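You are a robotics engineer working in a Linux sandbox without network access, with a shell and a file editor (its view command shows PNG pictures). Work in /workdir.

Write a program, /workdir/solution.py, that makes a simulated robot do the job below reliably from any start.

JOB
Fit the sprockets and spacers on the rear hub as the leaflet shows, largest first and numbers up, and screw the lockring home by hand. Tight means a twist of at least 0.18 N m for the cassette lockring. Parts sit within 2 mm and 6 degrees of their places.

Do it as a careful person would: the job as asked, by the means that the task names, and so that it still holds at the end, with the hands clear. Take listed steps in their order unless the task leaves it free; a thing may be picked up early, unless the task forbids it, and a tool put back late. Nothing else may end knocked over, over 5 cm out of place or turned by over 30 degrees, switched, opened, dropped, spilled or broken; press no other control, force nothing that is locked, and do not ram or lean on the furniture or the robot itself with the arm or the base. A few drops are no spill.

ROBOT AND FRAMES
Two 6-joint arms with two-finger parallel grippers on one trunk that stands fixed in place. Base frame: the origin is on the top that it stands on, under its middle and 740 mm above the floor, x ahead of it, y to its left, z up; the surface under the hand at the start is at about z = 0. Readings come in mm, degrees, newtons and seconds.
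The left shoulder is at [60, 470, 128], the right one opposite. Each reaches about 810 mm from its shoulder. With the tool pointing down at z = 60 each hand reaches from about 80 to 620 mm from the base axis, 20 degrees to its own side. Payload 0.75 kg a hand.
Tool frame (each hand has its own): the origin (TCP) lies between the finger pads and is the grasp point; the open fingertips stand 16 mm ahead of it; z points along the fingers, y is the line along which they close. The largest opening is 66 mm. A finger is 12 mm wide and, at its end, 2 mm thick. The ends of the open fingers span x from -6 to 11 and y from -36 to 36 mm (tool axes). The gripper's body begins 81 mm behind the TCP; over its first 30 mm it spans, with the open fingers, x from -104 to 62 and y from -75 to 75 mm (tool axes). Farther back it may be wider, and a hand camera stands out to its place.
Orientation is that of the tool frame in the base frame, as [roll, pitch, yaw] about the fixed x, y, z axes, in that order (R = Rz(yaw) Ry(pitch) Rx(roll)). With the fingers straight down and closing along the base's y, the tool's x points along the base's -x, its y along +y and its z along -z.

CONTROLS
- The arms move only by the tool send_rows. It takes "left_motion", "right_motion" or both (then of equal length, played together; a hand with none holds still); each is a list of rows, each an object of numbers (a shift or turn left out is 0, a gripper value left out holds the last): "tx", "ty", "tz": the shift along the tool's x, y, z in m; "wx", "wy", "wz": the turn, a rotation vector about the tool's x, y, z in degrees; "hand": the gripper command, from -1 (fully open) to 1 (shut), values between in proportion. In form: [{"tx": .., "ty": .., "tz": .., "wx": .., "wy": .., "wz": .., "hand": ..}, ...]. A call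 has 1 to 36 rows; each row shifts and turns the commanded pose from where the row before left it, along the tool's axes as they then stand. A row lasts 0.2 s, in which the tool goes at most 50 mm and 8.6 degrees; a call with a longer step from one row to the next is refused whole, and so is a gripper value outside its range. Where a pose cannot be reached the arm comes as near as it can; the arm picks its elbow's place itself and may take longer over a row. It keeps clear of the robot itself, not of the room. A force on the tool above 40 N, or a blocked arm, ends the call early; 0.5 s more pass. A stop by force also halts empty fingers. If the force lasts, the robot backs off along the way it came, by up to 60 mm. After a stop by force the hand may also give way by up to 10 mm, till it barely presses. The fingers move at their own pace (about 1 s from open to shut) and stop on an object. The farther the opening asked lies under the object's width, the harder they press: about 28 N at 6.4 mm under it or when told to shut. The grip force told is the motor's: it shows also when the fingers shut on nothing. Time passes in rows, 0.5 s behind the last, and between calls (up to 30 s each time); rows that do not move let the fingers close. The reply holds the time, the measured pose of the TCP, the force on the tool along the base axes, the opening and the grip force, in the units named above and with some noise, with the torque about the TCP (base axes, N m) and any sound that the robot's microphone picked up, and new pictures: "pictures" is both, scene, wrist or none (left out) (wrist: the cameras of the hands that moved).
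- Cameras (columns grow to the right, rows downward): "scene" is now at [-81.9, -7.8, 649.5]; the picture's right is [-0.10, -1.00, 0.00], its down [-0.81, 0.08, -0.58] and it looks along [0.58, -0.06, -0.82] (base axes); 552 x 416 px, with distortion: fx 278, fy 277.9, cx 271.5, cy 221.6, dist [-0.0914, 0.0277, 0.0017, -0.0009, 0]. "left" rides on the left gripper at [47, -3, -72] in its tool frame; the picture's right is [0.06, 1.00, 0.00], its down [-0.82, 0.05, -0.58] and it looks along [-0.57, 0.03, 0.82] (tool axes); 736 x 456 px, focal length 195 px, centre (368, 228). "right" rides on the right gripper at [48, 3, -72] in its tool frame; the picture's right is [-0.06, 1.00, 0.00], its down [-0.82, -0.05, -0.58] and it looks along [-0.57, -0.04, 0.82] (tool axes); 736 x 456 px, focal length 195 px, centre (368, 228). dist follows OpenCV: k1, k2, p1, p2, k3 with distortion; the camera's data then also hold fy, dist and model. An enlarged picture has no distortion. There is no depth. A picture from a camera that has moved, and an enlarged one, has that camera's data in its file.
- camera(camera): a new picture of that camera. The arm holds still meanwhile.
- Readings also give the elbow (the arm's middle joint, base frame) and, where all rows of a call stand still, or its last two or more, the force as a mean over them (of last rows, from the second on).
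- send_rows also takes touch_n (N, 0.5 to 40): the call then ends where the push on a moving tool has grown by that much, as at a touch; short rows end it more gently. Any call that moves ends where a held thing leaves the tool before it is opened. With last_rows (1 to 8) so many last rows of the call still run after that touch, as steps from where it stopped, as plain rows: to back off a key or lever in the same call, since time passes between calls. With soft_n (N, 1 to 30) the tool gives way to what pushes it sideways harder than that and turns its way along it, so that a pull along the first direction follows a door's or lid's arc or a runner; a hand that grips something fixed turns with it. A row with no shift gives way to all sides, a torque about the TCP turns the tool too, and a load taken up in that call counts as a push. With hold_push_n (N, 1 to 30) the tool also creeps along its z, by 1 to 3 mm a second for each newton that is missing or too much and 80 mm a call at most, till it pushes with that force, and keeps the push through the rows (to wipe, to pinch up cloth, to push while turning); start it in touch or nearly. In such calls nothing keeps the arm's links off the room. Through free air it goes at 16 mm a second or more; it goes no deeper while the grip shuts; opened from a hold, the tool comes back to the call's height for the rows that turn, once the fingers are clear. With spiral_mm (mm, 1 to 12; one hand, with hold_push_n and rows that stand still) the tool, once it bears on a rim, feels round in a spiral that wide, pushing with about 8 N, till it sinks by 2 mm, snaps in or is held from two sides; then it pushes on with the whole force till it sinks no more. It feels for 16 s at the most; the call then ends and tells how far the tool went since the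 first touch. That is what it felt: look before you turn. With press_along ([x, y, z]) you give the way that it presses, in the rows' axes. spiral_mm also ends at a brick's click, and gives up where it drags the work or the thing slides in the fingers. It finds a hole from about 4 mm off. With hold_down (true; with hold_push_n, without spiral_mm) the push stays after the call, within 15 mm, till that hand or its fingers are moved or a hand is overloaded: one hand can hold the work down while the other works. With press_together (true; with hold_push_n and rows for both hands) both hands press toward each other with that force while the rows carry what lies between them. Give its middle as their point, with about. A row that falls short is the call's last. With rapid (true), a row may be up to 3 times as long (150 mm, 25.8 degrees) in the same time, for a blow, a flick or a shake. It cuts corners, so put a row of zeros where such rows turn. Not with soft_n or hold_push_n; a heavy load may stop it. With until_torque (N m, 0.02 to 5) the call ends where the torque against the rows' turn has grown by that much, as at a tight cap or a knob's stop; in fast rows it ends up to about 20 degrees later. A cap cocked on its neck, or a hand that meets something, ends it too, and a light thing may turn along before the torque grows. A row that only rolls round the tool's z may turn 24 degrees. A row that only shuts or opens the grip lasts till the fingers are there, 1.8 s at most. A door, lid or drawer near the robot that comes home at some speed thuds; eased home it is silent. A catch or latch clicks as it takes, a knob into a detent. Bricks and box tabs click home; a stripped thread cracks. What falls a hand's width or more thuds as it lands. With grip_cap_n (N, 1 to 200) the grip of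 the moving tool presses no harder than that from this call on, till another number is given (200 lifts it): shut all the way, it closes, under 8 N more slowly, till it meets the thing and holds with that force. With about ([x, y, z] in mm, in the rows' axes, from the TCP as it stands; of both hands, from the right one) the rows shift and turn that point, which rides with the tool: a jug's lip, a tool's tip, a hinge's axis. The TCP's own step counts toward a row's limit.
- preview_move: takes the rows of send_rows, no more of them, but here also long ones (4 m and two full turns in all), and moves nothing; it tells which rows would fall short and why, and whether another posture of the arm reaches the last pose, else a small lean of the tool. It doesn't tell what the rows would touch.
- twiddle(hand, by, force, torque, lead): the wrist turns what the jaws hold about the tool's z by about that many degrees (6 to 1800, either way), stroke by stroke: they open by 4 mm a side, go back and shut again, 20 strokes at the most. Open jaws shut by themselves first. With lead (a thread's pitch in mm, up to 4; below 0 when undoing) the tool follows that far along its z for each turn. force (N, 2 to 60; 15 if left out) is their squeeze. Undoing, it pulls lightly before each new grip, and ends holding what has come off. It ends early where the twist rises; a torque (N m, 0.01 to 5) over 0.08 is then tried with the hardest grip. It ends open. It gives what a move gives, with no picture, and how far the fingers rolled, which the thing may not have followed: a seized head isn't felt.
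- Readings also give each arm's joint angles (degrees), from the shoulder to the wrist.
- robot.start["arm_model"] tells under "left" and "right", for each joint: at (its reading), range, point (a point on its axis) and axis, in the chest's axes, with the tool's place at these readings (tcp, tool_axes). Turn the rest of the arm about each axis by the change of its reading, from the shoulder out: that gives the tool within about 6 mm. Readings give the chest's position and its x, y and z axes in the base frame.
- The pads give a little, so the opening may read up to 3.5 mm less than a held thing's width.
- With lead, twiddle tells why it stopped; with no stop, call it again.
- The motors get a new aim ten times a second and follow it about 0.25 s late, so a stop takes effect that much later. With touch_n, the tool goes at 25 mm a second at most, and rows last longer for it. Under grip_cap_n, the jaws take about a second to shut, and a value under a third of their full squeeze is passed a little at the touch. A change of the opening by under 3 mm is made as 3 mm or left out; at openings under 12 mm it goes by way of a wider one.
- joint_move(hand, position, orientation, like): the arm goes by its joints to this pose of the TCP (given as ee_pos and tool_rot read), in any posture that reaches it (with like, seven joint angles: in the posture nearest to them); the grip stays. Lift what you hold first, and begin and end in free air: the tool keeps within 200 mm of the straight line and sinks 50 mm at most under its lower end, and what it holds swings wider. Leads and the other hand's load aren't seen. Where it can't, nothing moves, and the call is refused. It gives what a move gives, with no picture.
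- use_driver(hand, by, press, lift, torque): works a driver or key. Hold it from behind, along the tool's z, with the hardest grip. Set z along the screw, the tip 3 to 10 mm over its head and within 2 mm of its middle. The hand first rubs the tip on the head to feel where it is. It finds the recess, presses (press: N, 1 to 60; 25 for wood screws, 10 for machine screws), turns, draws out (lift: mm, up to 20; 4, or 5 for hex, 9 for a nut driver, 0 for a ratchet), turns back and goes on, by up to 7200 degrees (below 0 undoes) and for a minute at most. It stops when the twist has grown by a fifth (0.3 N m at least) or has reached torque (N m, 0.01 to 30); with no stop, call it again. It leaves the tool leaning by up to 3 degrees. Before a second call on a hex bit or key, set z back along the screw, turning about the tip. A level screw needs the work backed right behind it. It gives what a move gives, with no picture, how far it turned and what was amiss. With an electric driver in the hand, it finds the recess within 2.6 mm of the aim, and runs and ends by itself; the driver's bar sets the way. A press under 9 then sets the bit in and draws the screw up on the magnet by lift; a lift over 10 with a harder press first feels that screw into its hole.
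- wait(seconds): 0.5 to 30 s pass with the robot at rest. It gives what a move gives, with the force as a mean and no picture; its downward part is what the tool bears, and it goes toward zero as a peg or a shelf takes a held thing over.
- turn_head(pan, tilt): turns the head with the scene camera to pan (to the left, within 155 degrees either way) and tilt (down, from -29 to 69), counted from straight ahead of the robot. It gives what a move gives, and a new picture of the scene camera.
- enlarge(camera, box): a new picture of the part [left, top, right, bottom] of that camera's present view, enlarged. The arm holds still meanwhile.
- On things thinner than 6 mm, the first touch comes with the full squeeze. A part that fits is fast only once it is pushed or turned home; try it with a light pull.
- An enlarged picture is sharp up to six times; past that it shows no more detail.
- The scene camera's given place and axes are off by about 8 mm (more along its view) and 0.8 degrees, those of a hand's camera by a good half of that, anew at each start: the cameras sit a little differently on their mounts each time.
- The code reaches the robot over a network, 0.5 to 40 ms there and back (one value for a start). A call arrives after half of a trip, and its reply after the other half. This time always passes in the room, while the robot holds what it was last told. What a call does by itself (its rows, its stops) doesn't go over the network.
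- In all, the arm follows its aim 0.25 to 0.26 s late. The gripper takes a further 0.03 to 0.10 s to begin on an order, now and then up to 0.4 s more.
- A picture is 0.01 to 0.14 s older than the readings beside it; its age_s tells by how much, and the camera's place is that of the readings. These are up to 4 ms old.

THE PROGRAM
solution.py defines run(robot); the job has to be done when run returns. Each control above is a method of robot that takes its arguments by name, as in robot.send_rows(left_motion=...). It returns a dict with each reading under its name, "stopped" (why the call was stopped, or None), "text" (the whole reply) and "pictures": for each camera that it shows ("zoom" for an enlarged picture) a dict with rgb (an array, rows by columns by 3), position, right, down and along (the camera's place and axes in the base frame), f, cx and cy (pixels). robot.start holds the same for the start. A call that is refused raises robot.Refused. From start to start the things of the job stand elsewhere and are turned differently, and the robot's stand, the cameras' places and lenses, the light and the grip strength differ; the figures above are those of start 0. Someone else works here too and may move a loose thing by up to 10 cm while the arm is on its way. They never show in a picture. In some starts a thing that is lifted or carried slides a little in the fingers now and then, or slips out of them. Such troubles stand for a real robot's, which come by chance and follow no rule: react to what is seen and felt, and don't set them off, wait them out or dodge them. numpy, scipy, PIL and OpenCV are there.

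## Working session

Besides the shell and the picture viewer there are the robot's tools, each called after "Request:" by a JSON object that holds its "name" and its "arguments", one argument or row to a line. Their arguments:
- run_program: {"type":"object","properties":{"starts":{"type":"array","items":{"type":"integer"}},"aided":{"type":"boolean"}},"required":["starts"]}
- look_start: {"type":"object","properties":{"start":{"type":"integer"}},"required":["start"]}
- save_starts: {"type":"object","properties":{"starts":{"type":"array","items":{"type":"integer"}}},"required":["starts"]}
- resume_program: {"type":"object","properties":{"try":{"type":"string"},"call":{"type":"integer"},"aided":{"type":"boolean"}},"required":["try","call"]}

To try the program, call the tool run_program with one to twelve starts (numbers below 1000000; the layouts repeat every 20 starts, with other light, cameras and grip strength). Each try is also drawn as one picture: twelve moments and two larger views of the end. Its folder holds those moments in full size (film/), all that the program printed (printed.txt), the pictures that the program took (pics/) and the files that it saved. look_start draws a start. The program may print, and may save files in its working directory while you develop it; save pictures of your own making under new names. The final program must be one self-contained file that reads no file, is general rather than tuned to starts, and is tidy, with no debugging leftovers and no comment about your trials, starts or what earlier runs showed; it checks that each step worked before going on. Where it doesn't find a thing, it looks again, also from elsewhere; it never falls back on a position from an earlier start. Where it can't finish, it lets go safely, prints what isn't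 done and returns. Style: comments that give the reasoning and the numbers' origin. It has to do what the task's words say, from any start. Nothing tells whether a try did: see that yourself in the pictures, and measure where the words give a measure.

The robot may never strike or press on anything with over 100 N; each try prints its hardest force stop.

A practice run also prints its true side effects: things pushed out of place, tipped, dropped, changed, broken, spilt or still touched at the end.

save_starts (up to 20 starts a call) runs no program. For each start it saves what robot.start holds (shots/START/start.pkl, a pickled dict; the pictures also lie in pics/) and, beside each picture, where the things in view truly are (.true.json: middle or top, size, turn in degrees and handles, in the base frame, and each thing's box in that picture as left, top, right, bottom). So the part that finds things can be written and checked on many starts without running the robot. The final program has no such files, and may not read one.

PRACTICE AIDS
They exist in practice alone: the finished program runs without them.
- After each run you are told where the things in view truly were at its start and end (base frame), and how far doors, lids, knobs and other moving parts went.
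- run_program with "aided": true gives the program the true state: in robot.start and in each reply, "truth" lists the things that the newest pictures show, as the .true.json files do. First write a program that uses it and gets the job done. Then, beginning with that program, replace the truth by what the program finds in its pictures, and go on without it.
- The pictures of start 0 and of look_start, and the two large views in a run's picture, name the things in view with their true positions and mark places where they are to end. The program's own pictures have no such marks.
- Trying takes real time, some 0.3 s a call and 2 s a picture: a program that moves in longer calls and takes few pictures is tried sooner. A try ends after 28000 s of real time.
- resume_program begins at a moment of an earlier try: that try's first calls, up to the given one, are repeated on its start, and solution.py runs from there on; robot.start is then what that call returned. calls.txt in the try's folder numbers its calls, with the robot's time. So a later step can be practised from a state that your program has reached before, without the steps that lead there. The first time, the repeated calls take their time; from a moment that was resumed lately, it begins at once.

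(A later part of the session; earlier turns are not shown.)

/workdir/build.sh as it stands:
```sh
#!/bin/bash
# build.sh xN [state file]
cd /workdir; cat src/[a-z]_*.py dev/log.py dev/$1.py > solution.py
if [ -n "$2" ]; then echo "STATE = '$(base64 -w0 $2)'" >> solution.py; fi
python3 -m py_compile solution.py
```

```bash
cd /workdir && for s in 100 207 86; do echo "#### $s"; grep -v "station\|located\|  held\|number" runs/062_start$s/lines.txt | cut -c1-190; done
```

```text
#### 100
 16 right calibrated [1.65 2.2  1.06 1.59 3.35 1.67 2.5 ]
 32 left calibrated [1.75 2.6  1.66 2.25 3.29 3.29 3.64]
 34 == error 0
 45    GRIP [0.44 0.22 0.23 | 0.1 -0.4 -0.0] part [-63.98 -114.73 48.54 | 0.0 -0.5 0.1] 61.8 TRUE (-64 -114 50 y0 t0)
 48 == error 2
 62    GRIP [-1.95 -0.77 0.40 | 0.0 -0.4 6.2] part [-64.06 -114.16 48.22 | 0.1 -0.3 6.2] 61.6 TRUE (-65 -113 49 y6 t0)
 65 == error -2
 78    GRIP [1.12 0.39 0.65 | 0.1 -0.5 -4.2] part [-62.91 -115.07 48.20 | 0.4 -0.4 1.6] 61.8 TRUE (-64 -114 49 y2 t0)
 81 == error 3
 94    GRIP [-0.87 -0.38 0.43 | 0.3 -0.3 9.1] part [-63.89 -113.85 48.02 | 0.2 -0.2 10.1] 61.6 TRUE (-64 -113 49 y10 t0)
 97 == error -3
111    GRIP [-1.47 -0.63 -0.49 | 0.3 -0.4 -7.2] part [-63.53 -116.71 48.28 | 0.2 -0.2 2.9] 61.6 TRUE (-64 -116 49 y3 t0)
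114 == error 1.2
128    GRIP [-0.66 -0.21 -0.75 | 0.0 -0.2 -0.0] part [-63.82 -114.29 48.21 | 0.2 -0.2 2.8] 61.8 TRUE (-65 -114 49 y3 t0)
131 == error -1.2
147    GRIP [-0.14 -0.00 -0.30 | 0.2 -0.3 -0.0] part [-63.19 -114.90 48.16 | 0.1 -0.2 2.8] 61.8 TRUE (-64 -114 49 y3 t0)
164    grip: depth -0.3 tilt 1.8 65.1
171   meeting [-47.05 -23.73 299.82 | -89.7 -0.9 0.5] [ 40.59  20.77  80.7   84.99  83.48 -30.92] [-3.81 -25.88 13.07 | 0.0 177.0 180.0]
177  offered  [-47.70 -25.06 299.37 | -89.4 -0.6 0.4] sh 0.78 [-0.66  0.44 -1.33  0.25  0.2   0.14] [ 47.64  -6.57 117.56 113.06  39.37 151.61]
180   passed 18.9 [-2.1  5.2  0.1] [6.2 4.5 0.3]
193   put back [-189.96 100.00 0.00 | 0.0 0.0 -7.6] [0.45 -0.32 2.39 | 0.1 -0.5 -0.2]
199 LAID [-190.33 99.60 2.39 | -0.5 -0.1 -7.8] TRUE (-191 98 4 y-8 t179)
203  anyhow   [-189.94 98.09 -2.00 | 0.0 -0.3 -7.9] sh 0.94 True TRUE (-191 98 4 y-8 t179)
203 FOUND [-189.94 98.09 -2.00 | 0.0 -0.3 -7.9] True TRUE (-191 98 4 y-8 t179)
203   stray grip left [2.78 25.88 15.41 | 0.0 177.0 0.0] heading 240
206  anyhow   [-190.89 98.32 -1.51 | 0.1 -0.2 -7.8] sh 0.78 True TRUE (-191 98 4 y-8 t179)
210    not settled [-0.14  0.48  2.41] [0.9 0.1 9.6]
211   taken 18.1 [1.4 0.  9.1] [-0.02 1.80 -2.64 | -0.3 -0.1 -0.1]
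218   meeting [-47.99 -23.22 299.62 | 90.2 -0.2 -0.1] [ 52.82  -0.98 117.16 117.26  37.98  31.29] [-3.81 -25.88 13.07 | 0.0 177.0 180.0]
223  offered  [-47.75 -22.37 303.17 | 89.3 -0.7 -0.3] sh 0.90 [ 0.24  3.55 -0.86 -0.88 -0.31  0.1 ] [ 38.22   3.42 114.96 117.58  59.04  48.08]
226   passed 18.6 [-3.7 -4.8  0.5] [-0.2 -0.7 -1. ]
237    not settled [-0.29  0.63  1.  ] [ 2.8  2.2 10.1]
237   put back [60.00 -215.00 52.00 | 0.0 0.0 0.0] [-0.29 0.72 4.46 | 0.0 -0.4 -0.2]
245 FOUND [60.49 -215.67 48.00 | 0.0 0.0 -1.8] False TRUE (60 -215 49 y-2 t0)
248 RECOVERED TRUE (60 -215 49 y-2 t0)
248 DONE
#### 207
 16 right calibrated [0.95 0.86 0.93 0.98 1.59 1.16 1.14]
 32 left calibrated [1.15 1.38 0.75 1.64 1.67 2.25 1.58]
 34 == error 0
 47    GRIP [0.49 0.51 -0.77 | -0.0 -0.0 0.2] part [-64.40 -113.33 48.39 | 0.4 0.2 -0.1] 61.6 TRUE (-65 -113 50 y0 t1)
 50 == error 2
 66    GRIP [-2.10 -0.94 0.05 | 0.2 0.0 14.8] part [-65.35 -113.63 48.12 | 0.1 0.1 14.2] 61.7 TRUE (-66 -113 49 y14 t0)
 69 == error -2
 82    GRIP [-0.21 0.11 -0.47 | 0.2 -0.2 -0.7] part [-63.60 -114.13 48.27 | 0.1 -0.0 13.8] 61.6 TRUE (-64 -114 49 y14 t0)
 85 == error 3
 98    GRIP [-1.46 -0.62 0.45 | -0.0 0.0 21.0] part [-64.90 -113.70 47.90 | 0.1 0.0 34.7] 61.6 TRUE (-65 -114 49 y35 t0)
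101 == error -3
114    GRIP [-0.64 -0.01 -0.42 | -0.4 -0.3 -2.5] part [-63.14 -115.49 48.06 | -0.4 -0.3 32.1] 61.7 TRUE (-64 -115 49 y32 t0)
117 == error 1.2
130    GRIP [0.66 0.62 0.20 | -0.1 -0.2 2.5] part [-63.53 -114.33 48.41 | -0.0 -0.2 34.4] 61.6 TRUE (-64 -114 49 y34 t0)
133 == error -1.2
148    GRIP [-0.76 -0.04 -0.55 | -0.5 -0.4 -1.1] part [-62.95 -114.77 48.23 | 0.1 -0.4 33.5] 61.7 TRUE (-64 -115 49 y34 t0)
166    grip: depth -1.1 tilt 0.8 65.1
173   meeting [52.48 -26.93 298.13 | -90.0 -0.1 0.4] [ 43.34  18.72  83.72  79.5   78.31 -28.26] [-3.81 -25.88 13.07 | 0.0 177.0 180.0]
179  offered  [52.68 -28.63 300.60 | -89.7 0.3 0.2] sh 0.76 [ 0.18 -2.47 -1.7   0.32  0.2   0.06] [ 46.96  -4.77 116.21 113.82  42.95 149.58]
182   passed 18.9 [-2.6  3.9 -0.1] [ 2.3  3.3 -1. ]
188 FAILED the 17-tooth sprocket cannot be set down
#### 86
 16 right calibrated [2.61 1.21 1.64 2.92 3.21 2.24 3.04]
 32 left calibrated [2.12 0.9  0.8  1.41 1.23 0.88 1.08]
 34 == error 0
 46    GRIP [0.43 0.04 1.59 | 0.2 -0.0 -0.3] part [-64.62 -114.05 49.50 | 0.1 0.2 -0.3] 61.6 TRUE (-65 -115 49 y0 t0)
 49 == error 2
 62    GRIP [-0.63 -0.40 1.83 | 0.3 0.3 3.1] part [-64.17 -112.97 49.63 | 0.1 0.4 2.3] 61.6 TRUE (-64 -114 49 y2 t0)
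 65 == error -2
 78    GRIP [0.36 -0.03 1.25 | -0.2 0.1 -4.1] part [-63.33 -114.60 49.58 | -0.1 0.1 -1.7] 61.6 TRUE (-63 -115 49 y-2 t0)
 81 == error 3
 94    GRIP [-0.62 -0.38 2.52 | 0.5 0.2 3.8] part [-64.81 -112.91 49.40 | 0.1 0.5 2.0] 61.6 TRUE (-65 -113 49 y2 t0)
 97 == error -3
110    GRIP [0.43 -0.01 1.77 | 0.2 -0.1 -8.4] part [-63.71 -115.30 49.53 | 0.3 0.2 -6.1] 61.6 TRUE (-64 -116 49 y-6 t0)
113 == error 1.2
126    GRIP [0.24 -0.07 2.21 | 0.1 0.0 -0.2] part [-63.51 -114.01 49.54 | -0.1 0.2 -6.4] 61.6 TRUE (-64 -115 49 y-6 t0)
129 == error -1.2
142    GRIP [-0.93 -0.64 1.78 | 0.0 0.1 -6.1] part [-64.19 -115.42 49.58 | 0.2 0.2 -12.3] 61.6 TRUE (-64 -116 49 y-12 t0)
159    grip: depth 1.5 tilt 2.7 65.1
166   meeting [-27.89 -60.00 300.80 | -90.0 -0.1 0.3] [ 43.23  25.54  70.25  74.41  82.91 -16.2 ] [-3.81 -25.88 13.07 | 0.0 177.0 180.0]
172  offered  [-29.79 -59.38 299.11 | -89.9 0.2 0.3] sh 0.70 [-1.89  1.69  0.63  0.12  0.15  0.19] [ 41.47  -2.5  113.31 105.52  51.89 150.82]
175   passed 18.7 [-2.1  4.2 -1. ] [-2.9 -2.1  0.5]
188   put back [-189.96 100.00 0.00 | 0.0 0.0 -7.7] [0.75 0.33 4.40 | 0.1 -0.1 0.3]
194 LAID [-189.74 99.21 4.40 | -0.1 -0.1 -7.4] TRUE (-190 99 6 y-7 t180)
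199  anyhow   [-190.06 99.66 -0.75 | -0.7 1.2 -7.3] sh 0.97 True TRUE (-190 99 6 y-7 t180)
199 FOUND [-190.06 99.66 -0.75 | -0.7 1.2 -7.3] True TRUE (-190 99 6 y-7 t180)
199   stray grip left [-3.81 -25.88 15.07 | 0.0 177.0 180.0] heading 30
203  anyhow   [-189.76 99.93 -0.31 | -0.5 0.4 -176.7] sh 0.82 False TRUE (-190 99 6 y-7 t180)
205    not settled [ 0.03 -0.71  1.81] [-0.2  0.2 10.6]
206   taken 18.7 [ 0.1 -1.4 11.7] [-0.67 -0.42 -1.91 | 0.1 0.2 0.2]
214   put back [-189.96 -120.00 0.00 | 0.0 0.0 175.3] [0.90 -0.15 0.01 | 0.1 -0.3 -0.1]
223  anyhow   [-190.23 -120.63 1.74 | -0.0 1.8 -15.3] sh 0.95 True TRUE (-190 -121 1 y-15 t180)
223 FOUND [-190.23 -120.63 1.74 | -0.0 1.8 -15.3] True TRUE (-190 -121 1 y-15 t180)
223   stray grip left [2.78 25.88 13.41 | 0.0 177.0 0.0] heading 0
228  anyhow   [-189.67 -121.23 -0.41 | 0.1 -0.4 -15.3] sh 0.61 True TRUE (-190 -121 1 y-15 t180)
232    not settled [ 0.15 -1.47  4.31] [-0.6 -1.3  9.6]
233   taken 18.7 [-0.7  0.2  9.5] [-0.79 -1.05 -4.27 | 0.4 -0.1 0.1]
240   meeting [-27.08 -58.47 298.92 | 89.9 0.5 30.0] [ 43.72   3.1  106.42 102.01  54.19 139.16] [-3.81 -25.88 13.07 | 0.0 177.0 180.0]
246  offered  [-26.58 -58.23 303.68 | 89.6 1.3 30.8] sh 0.82 [ 2.79  3.88 -0.22  0.05  0.57  0.25] [ 44.81   3.99 116.26 115.1   52.01 147.35]
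250   passed 18.3 [-3.7 -4.7  0.4] [ 2.4 -1.6 -2.5]
263   put back [60.00 -215.00 52.00 | 0.0 0.0 0.0] [0.31 0.10 2.87 | 0.0 0.1 0.3]
270 FOUND [59.31 -215.45 48.00 | 0.0 0.0 -0.2] False TRUE (60 -216 49 y0 t0)
273 RECOVERED TRUE (60 -216 49 y0 t0)
273 DONE
```

```bash
cd /workdir && rm -rf /tmp/src063 && cp -r src /tmp/src063 && ./build.sh none
```

```text
(no output)
```

Request:
{"name": "run_program", "arguments": {
  "starts": [210,211,212,213,214,215,216,217,218,219,220,221],
  "aided": true
}}

```text
start 210: the program ran to its end; ended at 750 s after 426 calls; force stops 0; side effects: none; picture: runs/063_start210/film.png
truly, at the start (base frame, mm): sprocket cluster middle [285.0, 195.0, 54.0], turned -90.0 degrees; spacer ring middle [160.0, 245.0, 50.0], turned -90.0 degrees; seventeen-tooth sprocket middle [300.0, -195.0, 49.0], turned -90.0 degrees; spacer ring middle [160.0, 177.0, 50.0], turned -90.0 degrees; fifteen-tooth sprocket middle [175.0, -95.0, 49.0], turned -90.0 degrees; spacer ring middle [160.0, 109.0, 50.0], turned -90.0 degrees; thirteen-tooth sprocket middle [295.0, -90.0, 49.0], turned -90.0 degrees; collared sprocket middle [175.0, -190.0, 51.0], turned -90.0 degrees; cassette lockring middle [158.0, 20.0, 37.0], turned -90.0 degrees; rear hub middle [270.0, 20.0, 92.0], turned -90.0 degrees; cassette work board middle [240.0, 20.0, 26.0], turned -90.0 degrees; cassette leaflet middle [530.0, -65.0, 133.0], turned -80.0 degrees
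truly, at the end (base frame, mm): sprocket cluster middle [270.0, 21.0, 128.0], turned -91.0 degrees; spacer ring middle [269.0, 21.0, 145.0], turned -106.0 degrees; seventeen-tooth sprocket middle [270.0, 21.0, 138.0], turned -90.0 degrees; spacer ring middle [270.0, 21.0, 140.0], turned -109.0 degrees; fifteen-tooth sprocket middle [270.0, 21.0, 143.0], turned -91.0 degrees; spacer ring middle [269.0, 21.0, 135.0], turned -108.0 degrees; thirteen-tooth sprocket middle [269.0, 21.0, 148.0], turned -91.0 degrees; collared sprocket middle [270.0, 21.0, 151.0], turned -91.0 degrees; cassette lockring middle [270.0, 21.0, 155.0], turned 98.0 degrees; rear hub middle [270.0, 21.0, 92.0], turned -90.0 degrees; cassette work board middle [240.0, 20.0, 26.0], turned -90.0 degrees; cassette leaflet middle [530.0, -65.0, 133.0], turned -80.0 degrees; spares tin middle [560.0, -465.0, 28.0], turned -96.0 degrees; abrasives box middle [560.0, 505.0, 35.0], turned -86.0 degrees
All parts are fitted.  The lockring stood firm at a twist reading of 0.45 N m.
426 DONE

start 211: the program ran to its end; ended at 755 s after 428 calls; force stops 0; side effects: none; picture: runs/063_start211/film.png
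truly, at the start (base frame, mm): sprocket cluster middle [285.0, 245.0, 54.0], turned -90.0 degrees; spacer ring middle [160.0, 295.0, 50.0], turned -90.0 degrees; seventeen-tooth sprocket middle [300.0, -145.0, 49.0], turned -90.0 degrees; spacer ring middle [160.0, 227.0, 50.0], turned -90.0 degrees; fifteen-tooth sprocket middle [175.0, -45.0, 49.0], turned -90.0 degrees; spacer ring middle [160.0, 159.0, 50.0], turned -90.0 degrees; thirteen-tooth sprocket middle [295.0, -40.0, 49.0], turned -90.0 degrees; collared sprocket middle [175.0, -140.0, 51.0], turned -90.0 degrees; cassette lockring middle [158.0, 70.0, 37.0], turned -90.0 degrees; rear hub middle [270.0, 70.0, 92.0], turned -90.0 degrees; cassette work board middle [240.0, 70.0, 26.0], turned -90.0 degrees; cassette leaflet middle [535.0, 35.0, 133.0], turned -85.0 degrees
truly, at the end (base frame, mm): sprocket cluster middle [271.0, 71.0, 128.0], turned -90.0 degrees; spacer ring middle [271.0, 71.0, 145.0], turned -118.0 degrees; seventeen-tooth sprocket middle [271.0, 72.0, 138.0], turned -90.0 degrees; spacer ring middle [271.0, 71.0, 140.0], turned -108.0 degrees; fifteen-tooth sprocket middle [271.0, 71.0, 143.0], turned -91.0 degrees; spacer ring middle [271.0, 71.0, 135.0], turned -111.0 degrees; thirteen-tooth sprocket middle [271.0, 71.0, 148.0], turned -91.0 degrees; collared sprocket middle [271.0, 71.0, 151.0], turned -91.0 degrees; cassette lockring middle [271.0, 71.0, 155.0], turned 61.0 degrees; rear hub middle [271.0, 71.0, 92.0], turned -90.0 degrees; cassette work board middle [240.0, 70.0, 26.0], turned -90.0 degrees; spares tin middle [560.0, -415.0, 28.0], turned -96.0 degrees; cassette leaflet middle [535.0, 35.0, 133.0], turned -85.0 degrees; abrasives box middle [560.0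, 555.0, 35.0], turned -86.0 degrees
Trying again: the collared sprocket sits badly in the fingers.
Trying again: the collared sprocket sits badly in the fingers.
Trying again: the collared sprocket sits badly in the fingers.
All parts are fitted.  The lockring stood firm at a twist reading of 0.37 N m.
428 DONE

start 212: the program ran to its end; ended at 723 s after 394 calls; force stops 0; side effects: none; picture: runs/063_start212/film.png
truly, at the start (base frame, mm): sprocket cluster middle [335.0, 245.0, 54.0], turned -90.0 degrees; spacer ring middle [210.0, 295.0, 50.0], turned -90.0 degrees; seventeen-tooth sprocket middle [350.0, -145.0, 49.0], turned -90.0 degrees; spacer ring middle [210.0, 227.0, 50.0], turned -90.0 degrees; fifteen-tooth sprocket middle [225.0, -45.0, 49.0], turned -90.0 degrees; spacer ring middle [210.0, 159.0, 50.0], turned -90.0 degrees; thirteen-tooth sprocket middle [345.0, -40.0, 49.0], turned -90.0 degrees; collared sprocket middle [225.0, -140.0, 51.0], turned -90.0 degrees; cassette lockring middle [208.0, 70.0, 37.0], turned -90.0 degrees; rear hub middle [320.0, 70.0, 92.0], turned -90.0 degrees; cassette work board middle [290.0, 70.0, 26.0], turned -90.0 degrees; cassette leaflet middle [582.0, 173.0, 133.0], turned -85.0 degrees
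truly, at the end (base frame, mm): sprocket cluster middle [320.0, 71.0, 128.0], turned -90.0 degrees; seventeen-tooth sprocket middle [320.0, 71.0, 138.0], turned -90.0 degrees; spacer ring middle [320.0, 72.0, 140.0], turned -104.0 degrees; fifteen-tooth sprocket middle [320.0, 71.0, 143.0], turned -91.0 degrees; spacer ring middle [321.0, 71.0, 135.0], turned -104.0 degrees; thirteen-tooth sprocket middle [320.0, 71.0, 148.0], turned -91.0 degrees; collared sprocket middle [320.0, 71.0, 151.0], turned -91.0 degrees; cassette lockring middle [320.0, 71.0, 155.0], turned 112.0 degrees; rear hub middle [320.0, 71.0, 92.0], turned -90.0 degrees; cassette work board middle [290.0, 70.0, 26.0], turned -90.0 degrees; cassette leaflet middle [582.0, 173.0, 133.0], turned -85.0 degrees; spares tin middle [610.0, -415.0, 28.0], turned -96.0 degrees
All parts are fitted.  The lockring stood firm at a twist reading of 0.42 N m.
394 DONE

start 213: the program ran to its end; ended at 704 s after 409 calls; force stops 0; side effects: none; picture: runs/063_start213/film.png
truly, at the start (base frame, mm): sprocket cluster middle [285.0, 195.0, 54.0], turned -90.0 degrees; spacer ring middle [160.0, 245.0, 50.0], turned -90.0 degrees; seventeen-tooth sprocket middle [300.0, -195.0, 49.0], turned -90.0 degrees; spacer ring middle [160.0, 177.0, 50.0], turned -90.0 degrees; fifteen-tooth sprocket middle [175.0, -95.0, 49.0], turned -90.0 degrees; spacer ring middle [160.0, 109.0, 50.0], turned -90.0 degrees; thirteen-tooth sprocket middle [295.0, -90.0, 49.0], turned -90.0 degrees; collared sprocket middle [175.0, -190.0, 51.0], turned -90.0 degrees; cassette lockring middle [158.0, 20.0, 37.0], turned -90.0 degrees; rear hub middle [270.0, 20.0, 92.0], turned -90.0 degrees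; cassette work board middle [240.0, 20.0, 26.0], turned -90.0 degrees; cassette leaflet middle [517.0, -67.0, 133.0], turned -91.0 degrees
truly, at the end (base frame, mm): sprocket cluster middle [270.0, 21.0, 128.0], turned -90.0 degrees; spacer ring middle [270.0, 21.0, 145.0], turned -112.0 degrees; seventeen-tooth sprocket middle [270.0, 21.0, 138.0], turned -91.0 degrees; spacer ring middle [270.0, 21.0, 140.0], turned -113.0 degrees; fifteen-tooth sprocket middle [270.0, 21.0, 143.0], turned -91.0 degrees; spacer ring middle [270.0, 21.0, 135.0], turned -111.0 degrees; thirteen-tooth sprocket middle [270.0, 21.0, 148.0], turned -91.0 degrees; collared sprocket middle [270.0, 21.0, 151.0], turned -92.0 degrees; cassette lockring middle [270.0, 21.0, 155.0], turned 105.0 degrees; rear hub middle [270.0, 21.0, 92.0], turned -90.0 degrees; cassette work board middle [240.0, 20.0, 26.0], turned -90.0 degrees; cassette leaflet middle [517.0, -67.0, 133.0], turned -91.0 degrees; spares tin middle [560.0, -465.0, 28.0], turned -96.0 degrees; abrasives box middle [560.0, 505.0, 35.0], turned -86.0 degrees
Trying again: the 13-tooth sprocket sits badly in the fingers.
All parts are fitted.  The lockring stood firm at a twist reading of 0.37 N m.
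409 DONE

start 214: the program ran to its end; ended at 677 s after 392 calls; force stops 0; side effects: none; picture: runs/063_start214/film.png
truly, at the start (base frame, mm): sprocket cluster middle [285.0, 195.0, 54.0], turned -90.0 degrees; spacer ring middle [160.0, 245.0, 50.0], turned -90.0 degrees; seventeen-tooth sprocket middle [300.0, -195.0, 49.0], turned -90.0 degrees; spacer ring middle [160.0, 177.0, 50.0], turned -90.0 degrees; fifteen-tooth sprocket middle [175.0, -95.0, 49.0], turned -90.0 degrees; spacer ring middle [160.0, 109.0, 50.0], turned -90.0 degrees; thirteen-tooth sprocket middle [295.0, -90.0, 49.0], turned -90.0 degrees; collared sprocket middle [175.0, -190.0, 51.0], turned -90.0 degrees; cassette lockring middle [158.0, 20.0, 37.0], turned -90.0 degrees; rear hub middle [270.0, 20.0, 92.0], turned -90.0 degrees; cassette work board middle [240.0, 20.0, 26.0], turned -90.0 degrees; cassette leaflet middle [514.0, 104.0, 133.0], turned -87.0 degrees
truly, at the end (base frame, mm): sprocket cluster middle [270.0, 21.0, 128.0], turned -90.0 degrees; spacer ring middle [270.0, 21.0, 145.0], turned -113.0 degrees; seventeen-tooth sprocket middle [270.0, 21.0, 138.0], turned -90.0 degrees; spacer ring middle [270.0, 21.0, 140.0], turned -113.0 degrees; fifteen-tooth sprocket middle [270.0, 21.0, 143.0], turned -91.0 degrees; spacer ring middle [270.0, 21.0, 135.0], turned -112.0 degrees; thirteen-tooth sprocket middle [270.0, 21.0, 148.0], turned -91.0 degrees; collared sprocket middle [270.0, 21.0, 151.0], turned -91.0 degrees; cassette lockring middle [270.0, 21.0, 155.0], turned 103.0 degrees; rear hub middle [270.0, 21.0, 92.0], turned -90.0 degrees; cassette leaflet middle [514.0, 104.0, 133.0], turned -87.0 degrees; cassette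 work board middle [240.0, 20.0, 26.0], turned -90.0 degrees; spares tin middle [560.0, -465.0, 28.0], turned -96.0 degrees; abrasives box middle [560.0, 505.0, 35.0], turned -86.0 degrees
Trying again: the collared sprocket sits badly in the fingers.
Trying again: the collared sprocket sits badly in the fingers.
All parts are fitted.  The lockring stood firm at a twist reading of 0.45 N m.
392 DONE

start 215: the program ran to its end; ended at 819 s after 472 calls; force stops 0; side effects: none; picture: runs/063_start215/film.png
truly, at the start (base frame, mm): sprocket cluster middle [385.0, 195.0, 54.0], turned -90.0 degrees; spacer ring middle [260.0, 245.0, 50.0], turned -90.0 degrees; seventeen-tooth sprocket middle [400.0, -195.0, 49.0], turned -90.0 degrees; spacer ring middle [260.0, 177.0, 50.0], turned -90.0 degrees; fifteen-tooth sprocket middle [275.0, -95.0, 49.0], turned -90.0 degrees; spacer ring middle [260.0, 109.0, 50.0], turned -90.0 degrees; thirteen-tooth sprocket middle [395.0, -90.0, 49.0], turned -90.0 degrees; collared sprocket middle [275.0, -190.0, 51.0], turned -90.0 degrees; cassette lockring middle [258.0, 20.0, 37.0], turned -90.0 degrees; rear hub middle [370.0, 20.0, 92.0], turned -90.0 degrees; cassette work board middle [340.0, 20.0, 26.0], turned -90.0 degrees; cassette leaflet middle [658.0, -58.0, 133.0], turned -92.0 degrees
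truly, at the end (base frame, mm): sprocket cluster middle [370.0, 22.0, 128.0], turned -90.0 degrees; spacer ring middle [370.0, 21.0, 145.0], turned -104.0 degrees; seventeen-tooth sprocket middle [370.0, 21.0, 138.0], turned -91.0 degrees; spacer ring middle [370.0, 21.0, 140.0], turned -109.0 degrees; fifteen-tooth sprocket middle [371.0, 21.0, 143.0], turned -90.0 degrees; spacer ring middle [370.0, 21.0, 135.0], turned -102.0 degrees; thirteen-tooth sprocket middle [370.0, 22.0, 148.0], turned -90.0 degrees; collared sprocket middle [370.0, 22.0, 151.0], turned -91.0 degrees; cassette lockring middle [370.0, 21.0, 155.0], turned 71.0 degrees; rear hub middle [370.0, 21.0, 92.0], turned -90.0 degrees; cassette work board middle [340.0, 20.0, 26.0], turned -90.0 degrees
Trying again: the fingers have missed the lockring.
Letting go another way: the left arm cannot reach that far.
Trying again: the fingers have missed the lockring.
Letting go another way: the left arm cannot reach that far.
Trying again: the fingers do not get level with the lockring.
All parts are fitted.  The lockring stood firm at a twist reading of 0.34 N m.
472 DONE

start 216: the program ran to its end; ended at 877 s after 519 calls; force stops 0; side effects: none; picture: runs/063_start216/film.png
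truly, at the start (base frame, mm): sprocket cluster middle [385.0, 195.0, 54.0], turned -90.0 degrees; spacer ring middle [260.0, 245.0, 50.0], turned -90.0 degrees; seventeen-tooth sprocket middle [400.0, -195.0, 49.0], turned -90.0 degrees; spacer ring middle [260.0, 177.0, 50.0], turned -90.0 degrees; fifteen-tooth sprocket middle [275.0, -95.0, 49.0], turned -90.0 degrees; spacer ring middle [260.0, 109.0, 50.0], turned -90.0 degrees; thirteen-tooth sprocket middle [395.0, -90.0, 49.0], turned -90.0 degrees; collared sprocket middle [275.0, -190.0, 51.0], turned -90.0 degrees; cassette lockring middle [258.0, 20.0, 37.0], turned -90.0 degrees; rear hub middle [370.0, 20.0, 92.0], turned -90.0 degrees; cassette work board middle [340.0, 20.0, 26.0], turned -90.0 degrees; cassette leaflet middle [609.0, 47.0, 133.0], turned -85.0 degrees
truly, at the end (base frame, mm): sprocket cluster middle [370.0, 21.0, 128.0], turned -90.0 degrees; spacer ring middle [370.0, 20.0, 145.0], turned -103.0 degrees; seventeen-tooth sprocket middle [370.0, 20.0, 138.0], turned -90.0 degrees; spacer ring middle [370.0, 20.0, 140.0], turned -102.0 degrees; fifteen-tooth sprocket middle [370.0, 20.0, 143.0], turned -92.0 degrees; spacer ring middle [370.0, 20.0, 135.0], turned -101.0 degrees; thirteen-tooth sprocket middle [370.0, 20.0, 148.0], turned -92.0 degrees; collared sprocket middle [371.0, 21.0, 151.0], turned -91.0 degrees; cassette lockring middle [370.0, 20.0, 155.0], turned 117.0 degrees; rear hub middle [370.0, 20.0, 92.0], turned -91.0 degrees; cassette work board middle [340.0, 20.0, 26.0], turned -90.0 degrees; cassette leaflet middle [609.0, 47.0, 133.0], turned -85.0 degrees
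Trying again: the 13-tooth sprocket does not go on.
Trying again: the fingers have slid off the lockring.
Letting go another way: the left arm cannot reach that far.
Trying again: the left arm was stopped: stopped in row 3 (left hand): the held thing left the tool; the commanded pose is now the measured one.
Letting go another way: the left arm cannot reach that far.
All parts are fitted.  The lockring stood firm at a twist reading of 0.34 N m.
519 DONE

start 217: the program ran to its end; ended at 986 s after 535 calls; force stops 0; side effects: none; picture: runs/063_start217/film.png
truly, at the start (base frame, mm): sprocket cluster middle [285.0, 195.0, 54.0], turned -90.0 degrees; spacer ring middle [160.0, 245.0, 50.0], turned -90.0 degrees; seventeen-tooth sprocket middle [300.0, -195.0, 49.0], turned -90.0 degrees; spacer ring middle [160.0, 177.0, 50.0], turned -90.0 degrees; fifteen-tooth sprocket middle [175.0, -95.0, 49.0], turned -90.0 degrees; spacer ring middle [160.0, 109.0, 50.0], turned -90.0 degrees; thirteen-tooth sprocket middle [295.0, -90.0, 49.0], turned -90.0 degrees; collared sprocket middle [175.0, -190.0, 51.0], turned -90.0 degrees; cassette lockring middle [158.0, 20.0, 37.0], turned -90.0 degrees; rear hub middle [270.0, 20.0, 92.0], turned -90.0 degrees; cassette work board middle [240.0, 20.0, 26.0], turned -90.0 degrees; cassette leaflet middle [515.0, -30.0, 133.0], turned -83.0 degrees; spares tin middle [560.0, -465.0, 28.0], turned -96.0 degrees
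truly, at the end (base frame, mm): sprocket cluster middle [270.0, 20.0, 128.0], turned -89.0 degrees; spacer ring middle [270.0, 20.0, 145.0], turned -111.0 degrees; seventeen-tooth sprocket middle [271.0, 20.0, 138.0], turned -90.0 degrees; spacer ring middle [270.0, 20.0, 140.0], turned -111.0 degrees; fifteen-tooth sprocket middle [270.0, 20.0, 143.0], turned -91.0 degrees; spacer ring middle [271.0, 20.0, 135.0], turned -180.0 degrees; thirteen-tooth sprocket middle [270.0, 20.0, 148.0], turned -91.0 degrees; collared sprocket middle [270.0, 20.0, 151.0], turned -91.0 degrees; cassette lockring middle [271.0, 20.0, 155.0], turned -118.0 degrees; rear hub middle [271.0, 20.0, 92.0], turned -90.0 degrees; cassette work board middle [240.0, 20.0, 26.0], turned -90.0 degrees; cassette leaflet middle [515.0, -30.0, 133.0], turned -83.0 degrees; spares tin middle [560.0, -465.0, 28.0], turned -96.0 degrees; abrasives box middle [560.0, 505.0, 35.0], turned -86.0 degrees
All parts are fitted.  The lockring stood firm at a twist reading of 0.35 N m.
535 DONE

start 218: the program ran to its end; ended at 681 s after 385 calls; force stops 0; side effects: none; picture: runs/063_start218/film.png
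truly, at the start (base frame, mm): sprocket cluster middle [285.0, 195.0, 54.0], turned -90.0 degrees; spacer ring middle [160.0, 245.0, 50.0], turned -90.0 degrees; seventeen-tooth sprocket middle [300.0, -195.0, 49.0], turned -90.0 degrees; spacer ring middle [160.0, 177.0, 50.0], turned -90.0 degrees; fifteen-tooth sprocket middle [175.0, -95.0, 49.0], turned -90.0 degrees; spacer ring middle [160.0, 109.0, 50.0], turned -90.0 degrees; thirteen-tooth sprocket middle [295.0, -90.0, 49.0], turned -90.0 degrees; collared sprocket middle [175.0, -190.0, 51.0], turned -90.0 degrees; cassette lockring middle [158.0, 20.0, 37.0], turned -90.0 degrees; rear hub middle [270.0, 20.0, 92.0], turned -90.0 degrees; cassette leaflet middle [507.0, -68.0, 133.0], turned -87.0 degrees; cassette work board middle [240.0, 20.0, 26.0], turned -90.0 degrees
truly, at the end (base frame, mm): sprocket cluster middle [269.0, 21.0, 128.0], turned -91.0 degrees; spacer ring middle [269.0, 21.0, 145.0], turned -112.0 degrees; seventeen-tooth sprocket middle [269.0, 21.0, 138.0], turned -90.0 degrees; spacer ring middle [269.0, 21.0, 140.0], turned -112.0 degrees; fifteen-tooth sprocket middle [269.0, 21.0, 143.0], turned -90.0 degrees; spacer ring middle [269.0, 21.0, 135.0], turned -112.0 degrees; thirteen-tooth sprocket middle [270.0, 21.0, 148.0], turned -91.0 degrees; collared sprocket middle [269.0, 21.0, 151.0], turned -92.0 degrees; cassette lockring middle [269.0, 21.0, 155.0], turned 103.0 degrees; rear hub middle [269.0, 21.0, 92.0], turned -90.0 degrees; cassette work board middle [240.0, 20.0, 26.0], turned -90.0 degrees; cassette leaflet middle [507.0, -68.0, 133.0], turned -87.0 degrees; spares tin middle [560.0, -465.0, 28.0], turned -96.0 degrees; abrasives box middle [560.0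, 505.0, 35.0], turned -86.0 degrees
Trying again: the lockring sits badly in the fingers.
All parts are fitted.  The lockring stood firm at a twist reading of 0.40 N m.
385 DONE

start 219: the program ran to its end; ended at 780 s after 411 calls; force stops 0; side effects: none; picture: runs/063_start219/film.png
truly, at the start (base frame, mm): sprocket cluster middle [285.0, 195.0, 54.0], turned -90.0 degrees; spacer ring middle [160.0, 245.0, 50.0], turned -90.0 degrees; seventeen-tooth sprocket middle [300.0, -195.0, 49.0], turned -90.0 degrees; spacer ring middle [160.0, 177.0, 50.0], turned -90.0 degrees; fifteen-tooth sprocket middle [175.0, -95.0, 49.0], turned -90.0 degrees; spacer ring middle [160.0, 109.0, 50.0], turned -90.0 degrees; thirteen-tooth sprocket middle [295.0, -90.0, 49.0], turned -90.0 degrees; collared sprocket middle [175.0, -190.0, 51.0], turned -90.0 degrees; cassette lockring middle [158.0, 20.0, 37.0], turned -90.0 degrees; rear hub middle [270.0, 20.0, 92.0], turned -90.0 degrees; cassette leaflet middle [521.0, 133.0, 133.0], turned -85.0 degrees; cassette work board middle [240.0, 20.0, 26.0], turned -90.0 degrees
truly, at the end (base frame, mm): sprocket cluster middle [271.0, 22.0, 128.0], turned -91.0 degrees; spacer ring middle [271.0, 21.0, 145.0], turned -112.0 degrees; seventeen-tooth sprocket middle [271.0, 21.0, 138.0], turned -91.0 degrees; spacer ring middle [270.0, 21.0, 140.0], turned -112.0 degrees; fifteen-tooth sprocket middle [271.0, 21.0, 143.0], turned -91.0 degrees; spacer ring middle [271.0, 21.0, 135.0], turned -112.0 degrees; thirteen-tooth sprocket middle [271.0, 21.0, 148.0], turned -91.0 degrees; collared sprocket middle [270.0, 21.0, 151.0], turned -91.0 degrees; cassette lockring middle [270.0,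 21.0, 155.0], turned 62.0 degrees; rear hub middle [270.0, 21.0, 92.0], turned -90.0 degrees; cassette leaflet middle [521.0, 133.0, 133.0], turned -85.0 degrees; cassette work board middle [240.0, 20.0, 26.0], turned -90.0 degrees; spares tin middle [560.0, -465.0, 28.0], turned -96.0 degrees; abrasives box middle [560.0, 505.0, 35.0], turned -86.0 degrees
All parts are fitted.  The lockring stood firm at a twist reading of 0.29 N m.
411 DONE

start 220: the program ran to its end; ended at 816 s after 485 calls; force stops 0; side effects: none; picture: runs/063_start220/film.png
truly, at the start (base frame, mm): sprocket cluster middle [385.0, 195.0, 54.0], turned -90.0 degrees; spacer ring middle [260.0, 245.0, 50.0], turned -90.0 degrees; seventeen-tooth sprocket middle [400.0, -195.0, 49.0], turned -90.0 degrees; spacer ring middle [260.0, 177.0, 50.0], turned -90.0 degrees; fifteen-tooth sprocket middle [275.0, -95.0, 49.0], turned -90.0 degrees; spacer ring middle [260.0, 109.0, 50.0], turned -90.0 degrees; thirteen-tooth sprocket middle [395.0, -90.0, 49.0], turned -90.0 degrees; collared sprocket middle [275.0, -190.0, 51.0], turned -90.0 degrees; cassette lockring middle [258.0, 20.0, 37.0], turned -90.0 degrees; rear hub middle [370.0, 20.0, 92.0], turned -90.0 degrees; cassette work board middle [340.0, 20.0, 26.0], turned -90.0 degrees; cassette leaflet middle [609.0, 77.0, 133.0], turned -84.0 degrees
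truly, at the end (base frame, mm): sprocket cluster middle [370.0, 22.0, 128.0], turned -90.0 degrees; spacer ring middle [370.0, 21.0, 145.0], turned -100.0 degrees; seventeen-tooth sprocket middle [370.0, 22.0, 138.0], turned -90.0 degrees; spacer ring middle [370.0, 21.0, 140.0], turned -101.0 degrees; fifteen-tooth sprocket middle [370.0, 22.0, 143.0], turned -90.0 degrees; spacer ring middle [370.0, 22.0, 135.0], turned -102.0 degrees; thirteen-tooth sprocket middle [370.0, 21.0, 148.0], turned -89.0 degrees; collared sprocket middle [370.0, 21.0, 151.0], turned -90.0 degrees; cassette lockring middle [370.0, 21.0, 155.0], turned 115.0 degrees; rear hub middle [370.0, 21.0, 92.0], turned -90.0 degrees; cassette work board middle [340.0, 20.0, 26.0], turned -90.0 degrees; cassette leaflet middle [609.0, 77.0, 133.0], turned -84.0 degrees
Trying again: the fingers do not get level with the lockring.
Trying again: the fingers do not get level with the lockring.
Trying again: the fingers have missed the lockring.
Letting go another way: the left arm cannot reach that far.
Trying again: the fingers have slid off the lockring.
Letting go another way: the left arm cannot reach that far.
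Trying again: the fingers do not get level with the lockring.
All parts are fitted.  The lockring stood firm at a twist reading of 0.41 N m.
485 DONE

start 221: the program ran to its end; ended at 656 s after 364 calls; force stops 0; side effects: none; picture: runs/063_start221/film.png
truly, at the start (base frame, mm): sprocket cluster middle [335.0, 245.0, 54.0], turned -90.0 degrees; spacer ring middle [210.0, 295.0, 50.0], turned -90.0 degrees; seventeen-tooth sprocket middle [350.0, -145.0, 49.0], turned -90.0 degrees; spacer ring middle [210.0, 227.0, 50.0], turned -90.0 degrees; fifteen-tooth sprocket middle [225.0, -45.0, 49.0], turned -90.0 degrees; spacer ring middle [210.0, 159.0, 50.0], turned -90.0 degrees; thirteen-tooth sprocket middle [345.0, -40.0, 49.0], turned -90.0 degrees; collared sprocket middle [225.0, -140.0, 51.0], turned -90.0 degrees; cassette lockring middle [208.0, 70.0, 37.0], turned -90.0 degrees; rear hub middle [320.0, 70.0, 92.0], turned -90.0 degrees; cassette work board middle [290.0, 70.0, 26.0], turned -90.0 degrees; cassette leaflet middle [582.0, 90.0, 133.0], turned -87.0 degrees
truly, at the end (base frame, mm): sprocket cluster middle [320.0, 72.0, 128.0], turned -90.0 degrees; spacer ring middle [320.0, 72.0, 145.0], turned -104.0 degrees; seventeen-tooth sprocket middle [320.0, 71.0, 138.0], turned -90.0 degrees; spacer ring middle [320.0, 71.0, 140.0], turned -105.0 degrees; fifteen-tooth sprocket middle [320.0, 72.0, 143.0], turned -91.0 degrees; spacer ring middle [320.0, 72.0, 135.0], turned -102.0 degrees; thirteen-tooth sprocket middle [320.0, 72.0, 148.0], turned -91.0 degrees; collared sprocket middle [320.0, 72.0, 151.0], turned -91.0 degrees; cassette lockring middle [320.0, 71.0, 155.0], turned 112.0 degrees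; rear hub middle [320.0, 71.0, 92.0], turned -90.0 degrees; cassette work board middle [290.0, 70.0, 26.0], turned -90.0 degrees; cassette leaflet middle [582.0, 90.0, 133.0], turned -87.0 degrees; spares tin middle [610.0, -415.0, 28.0], turned -96.0 degrees
All parts are fitted.  The lockring stood firm at a twist reading of 0.42 N m.
364 DONE
```

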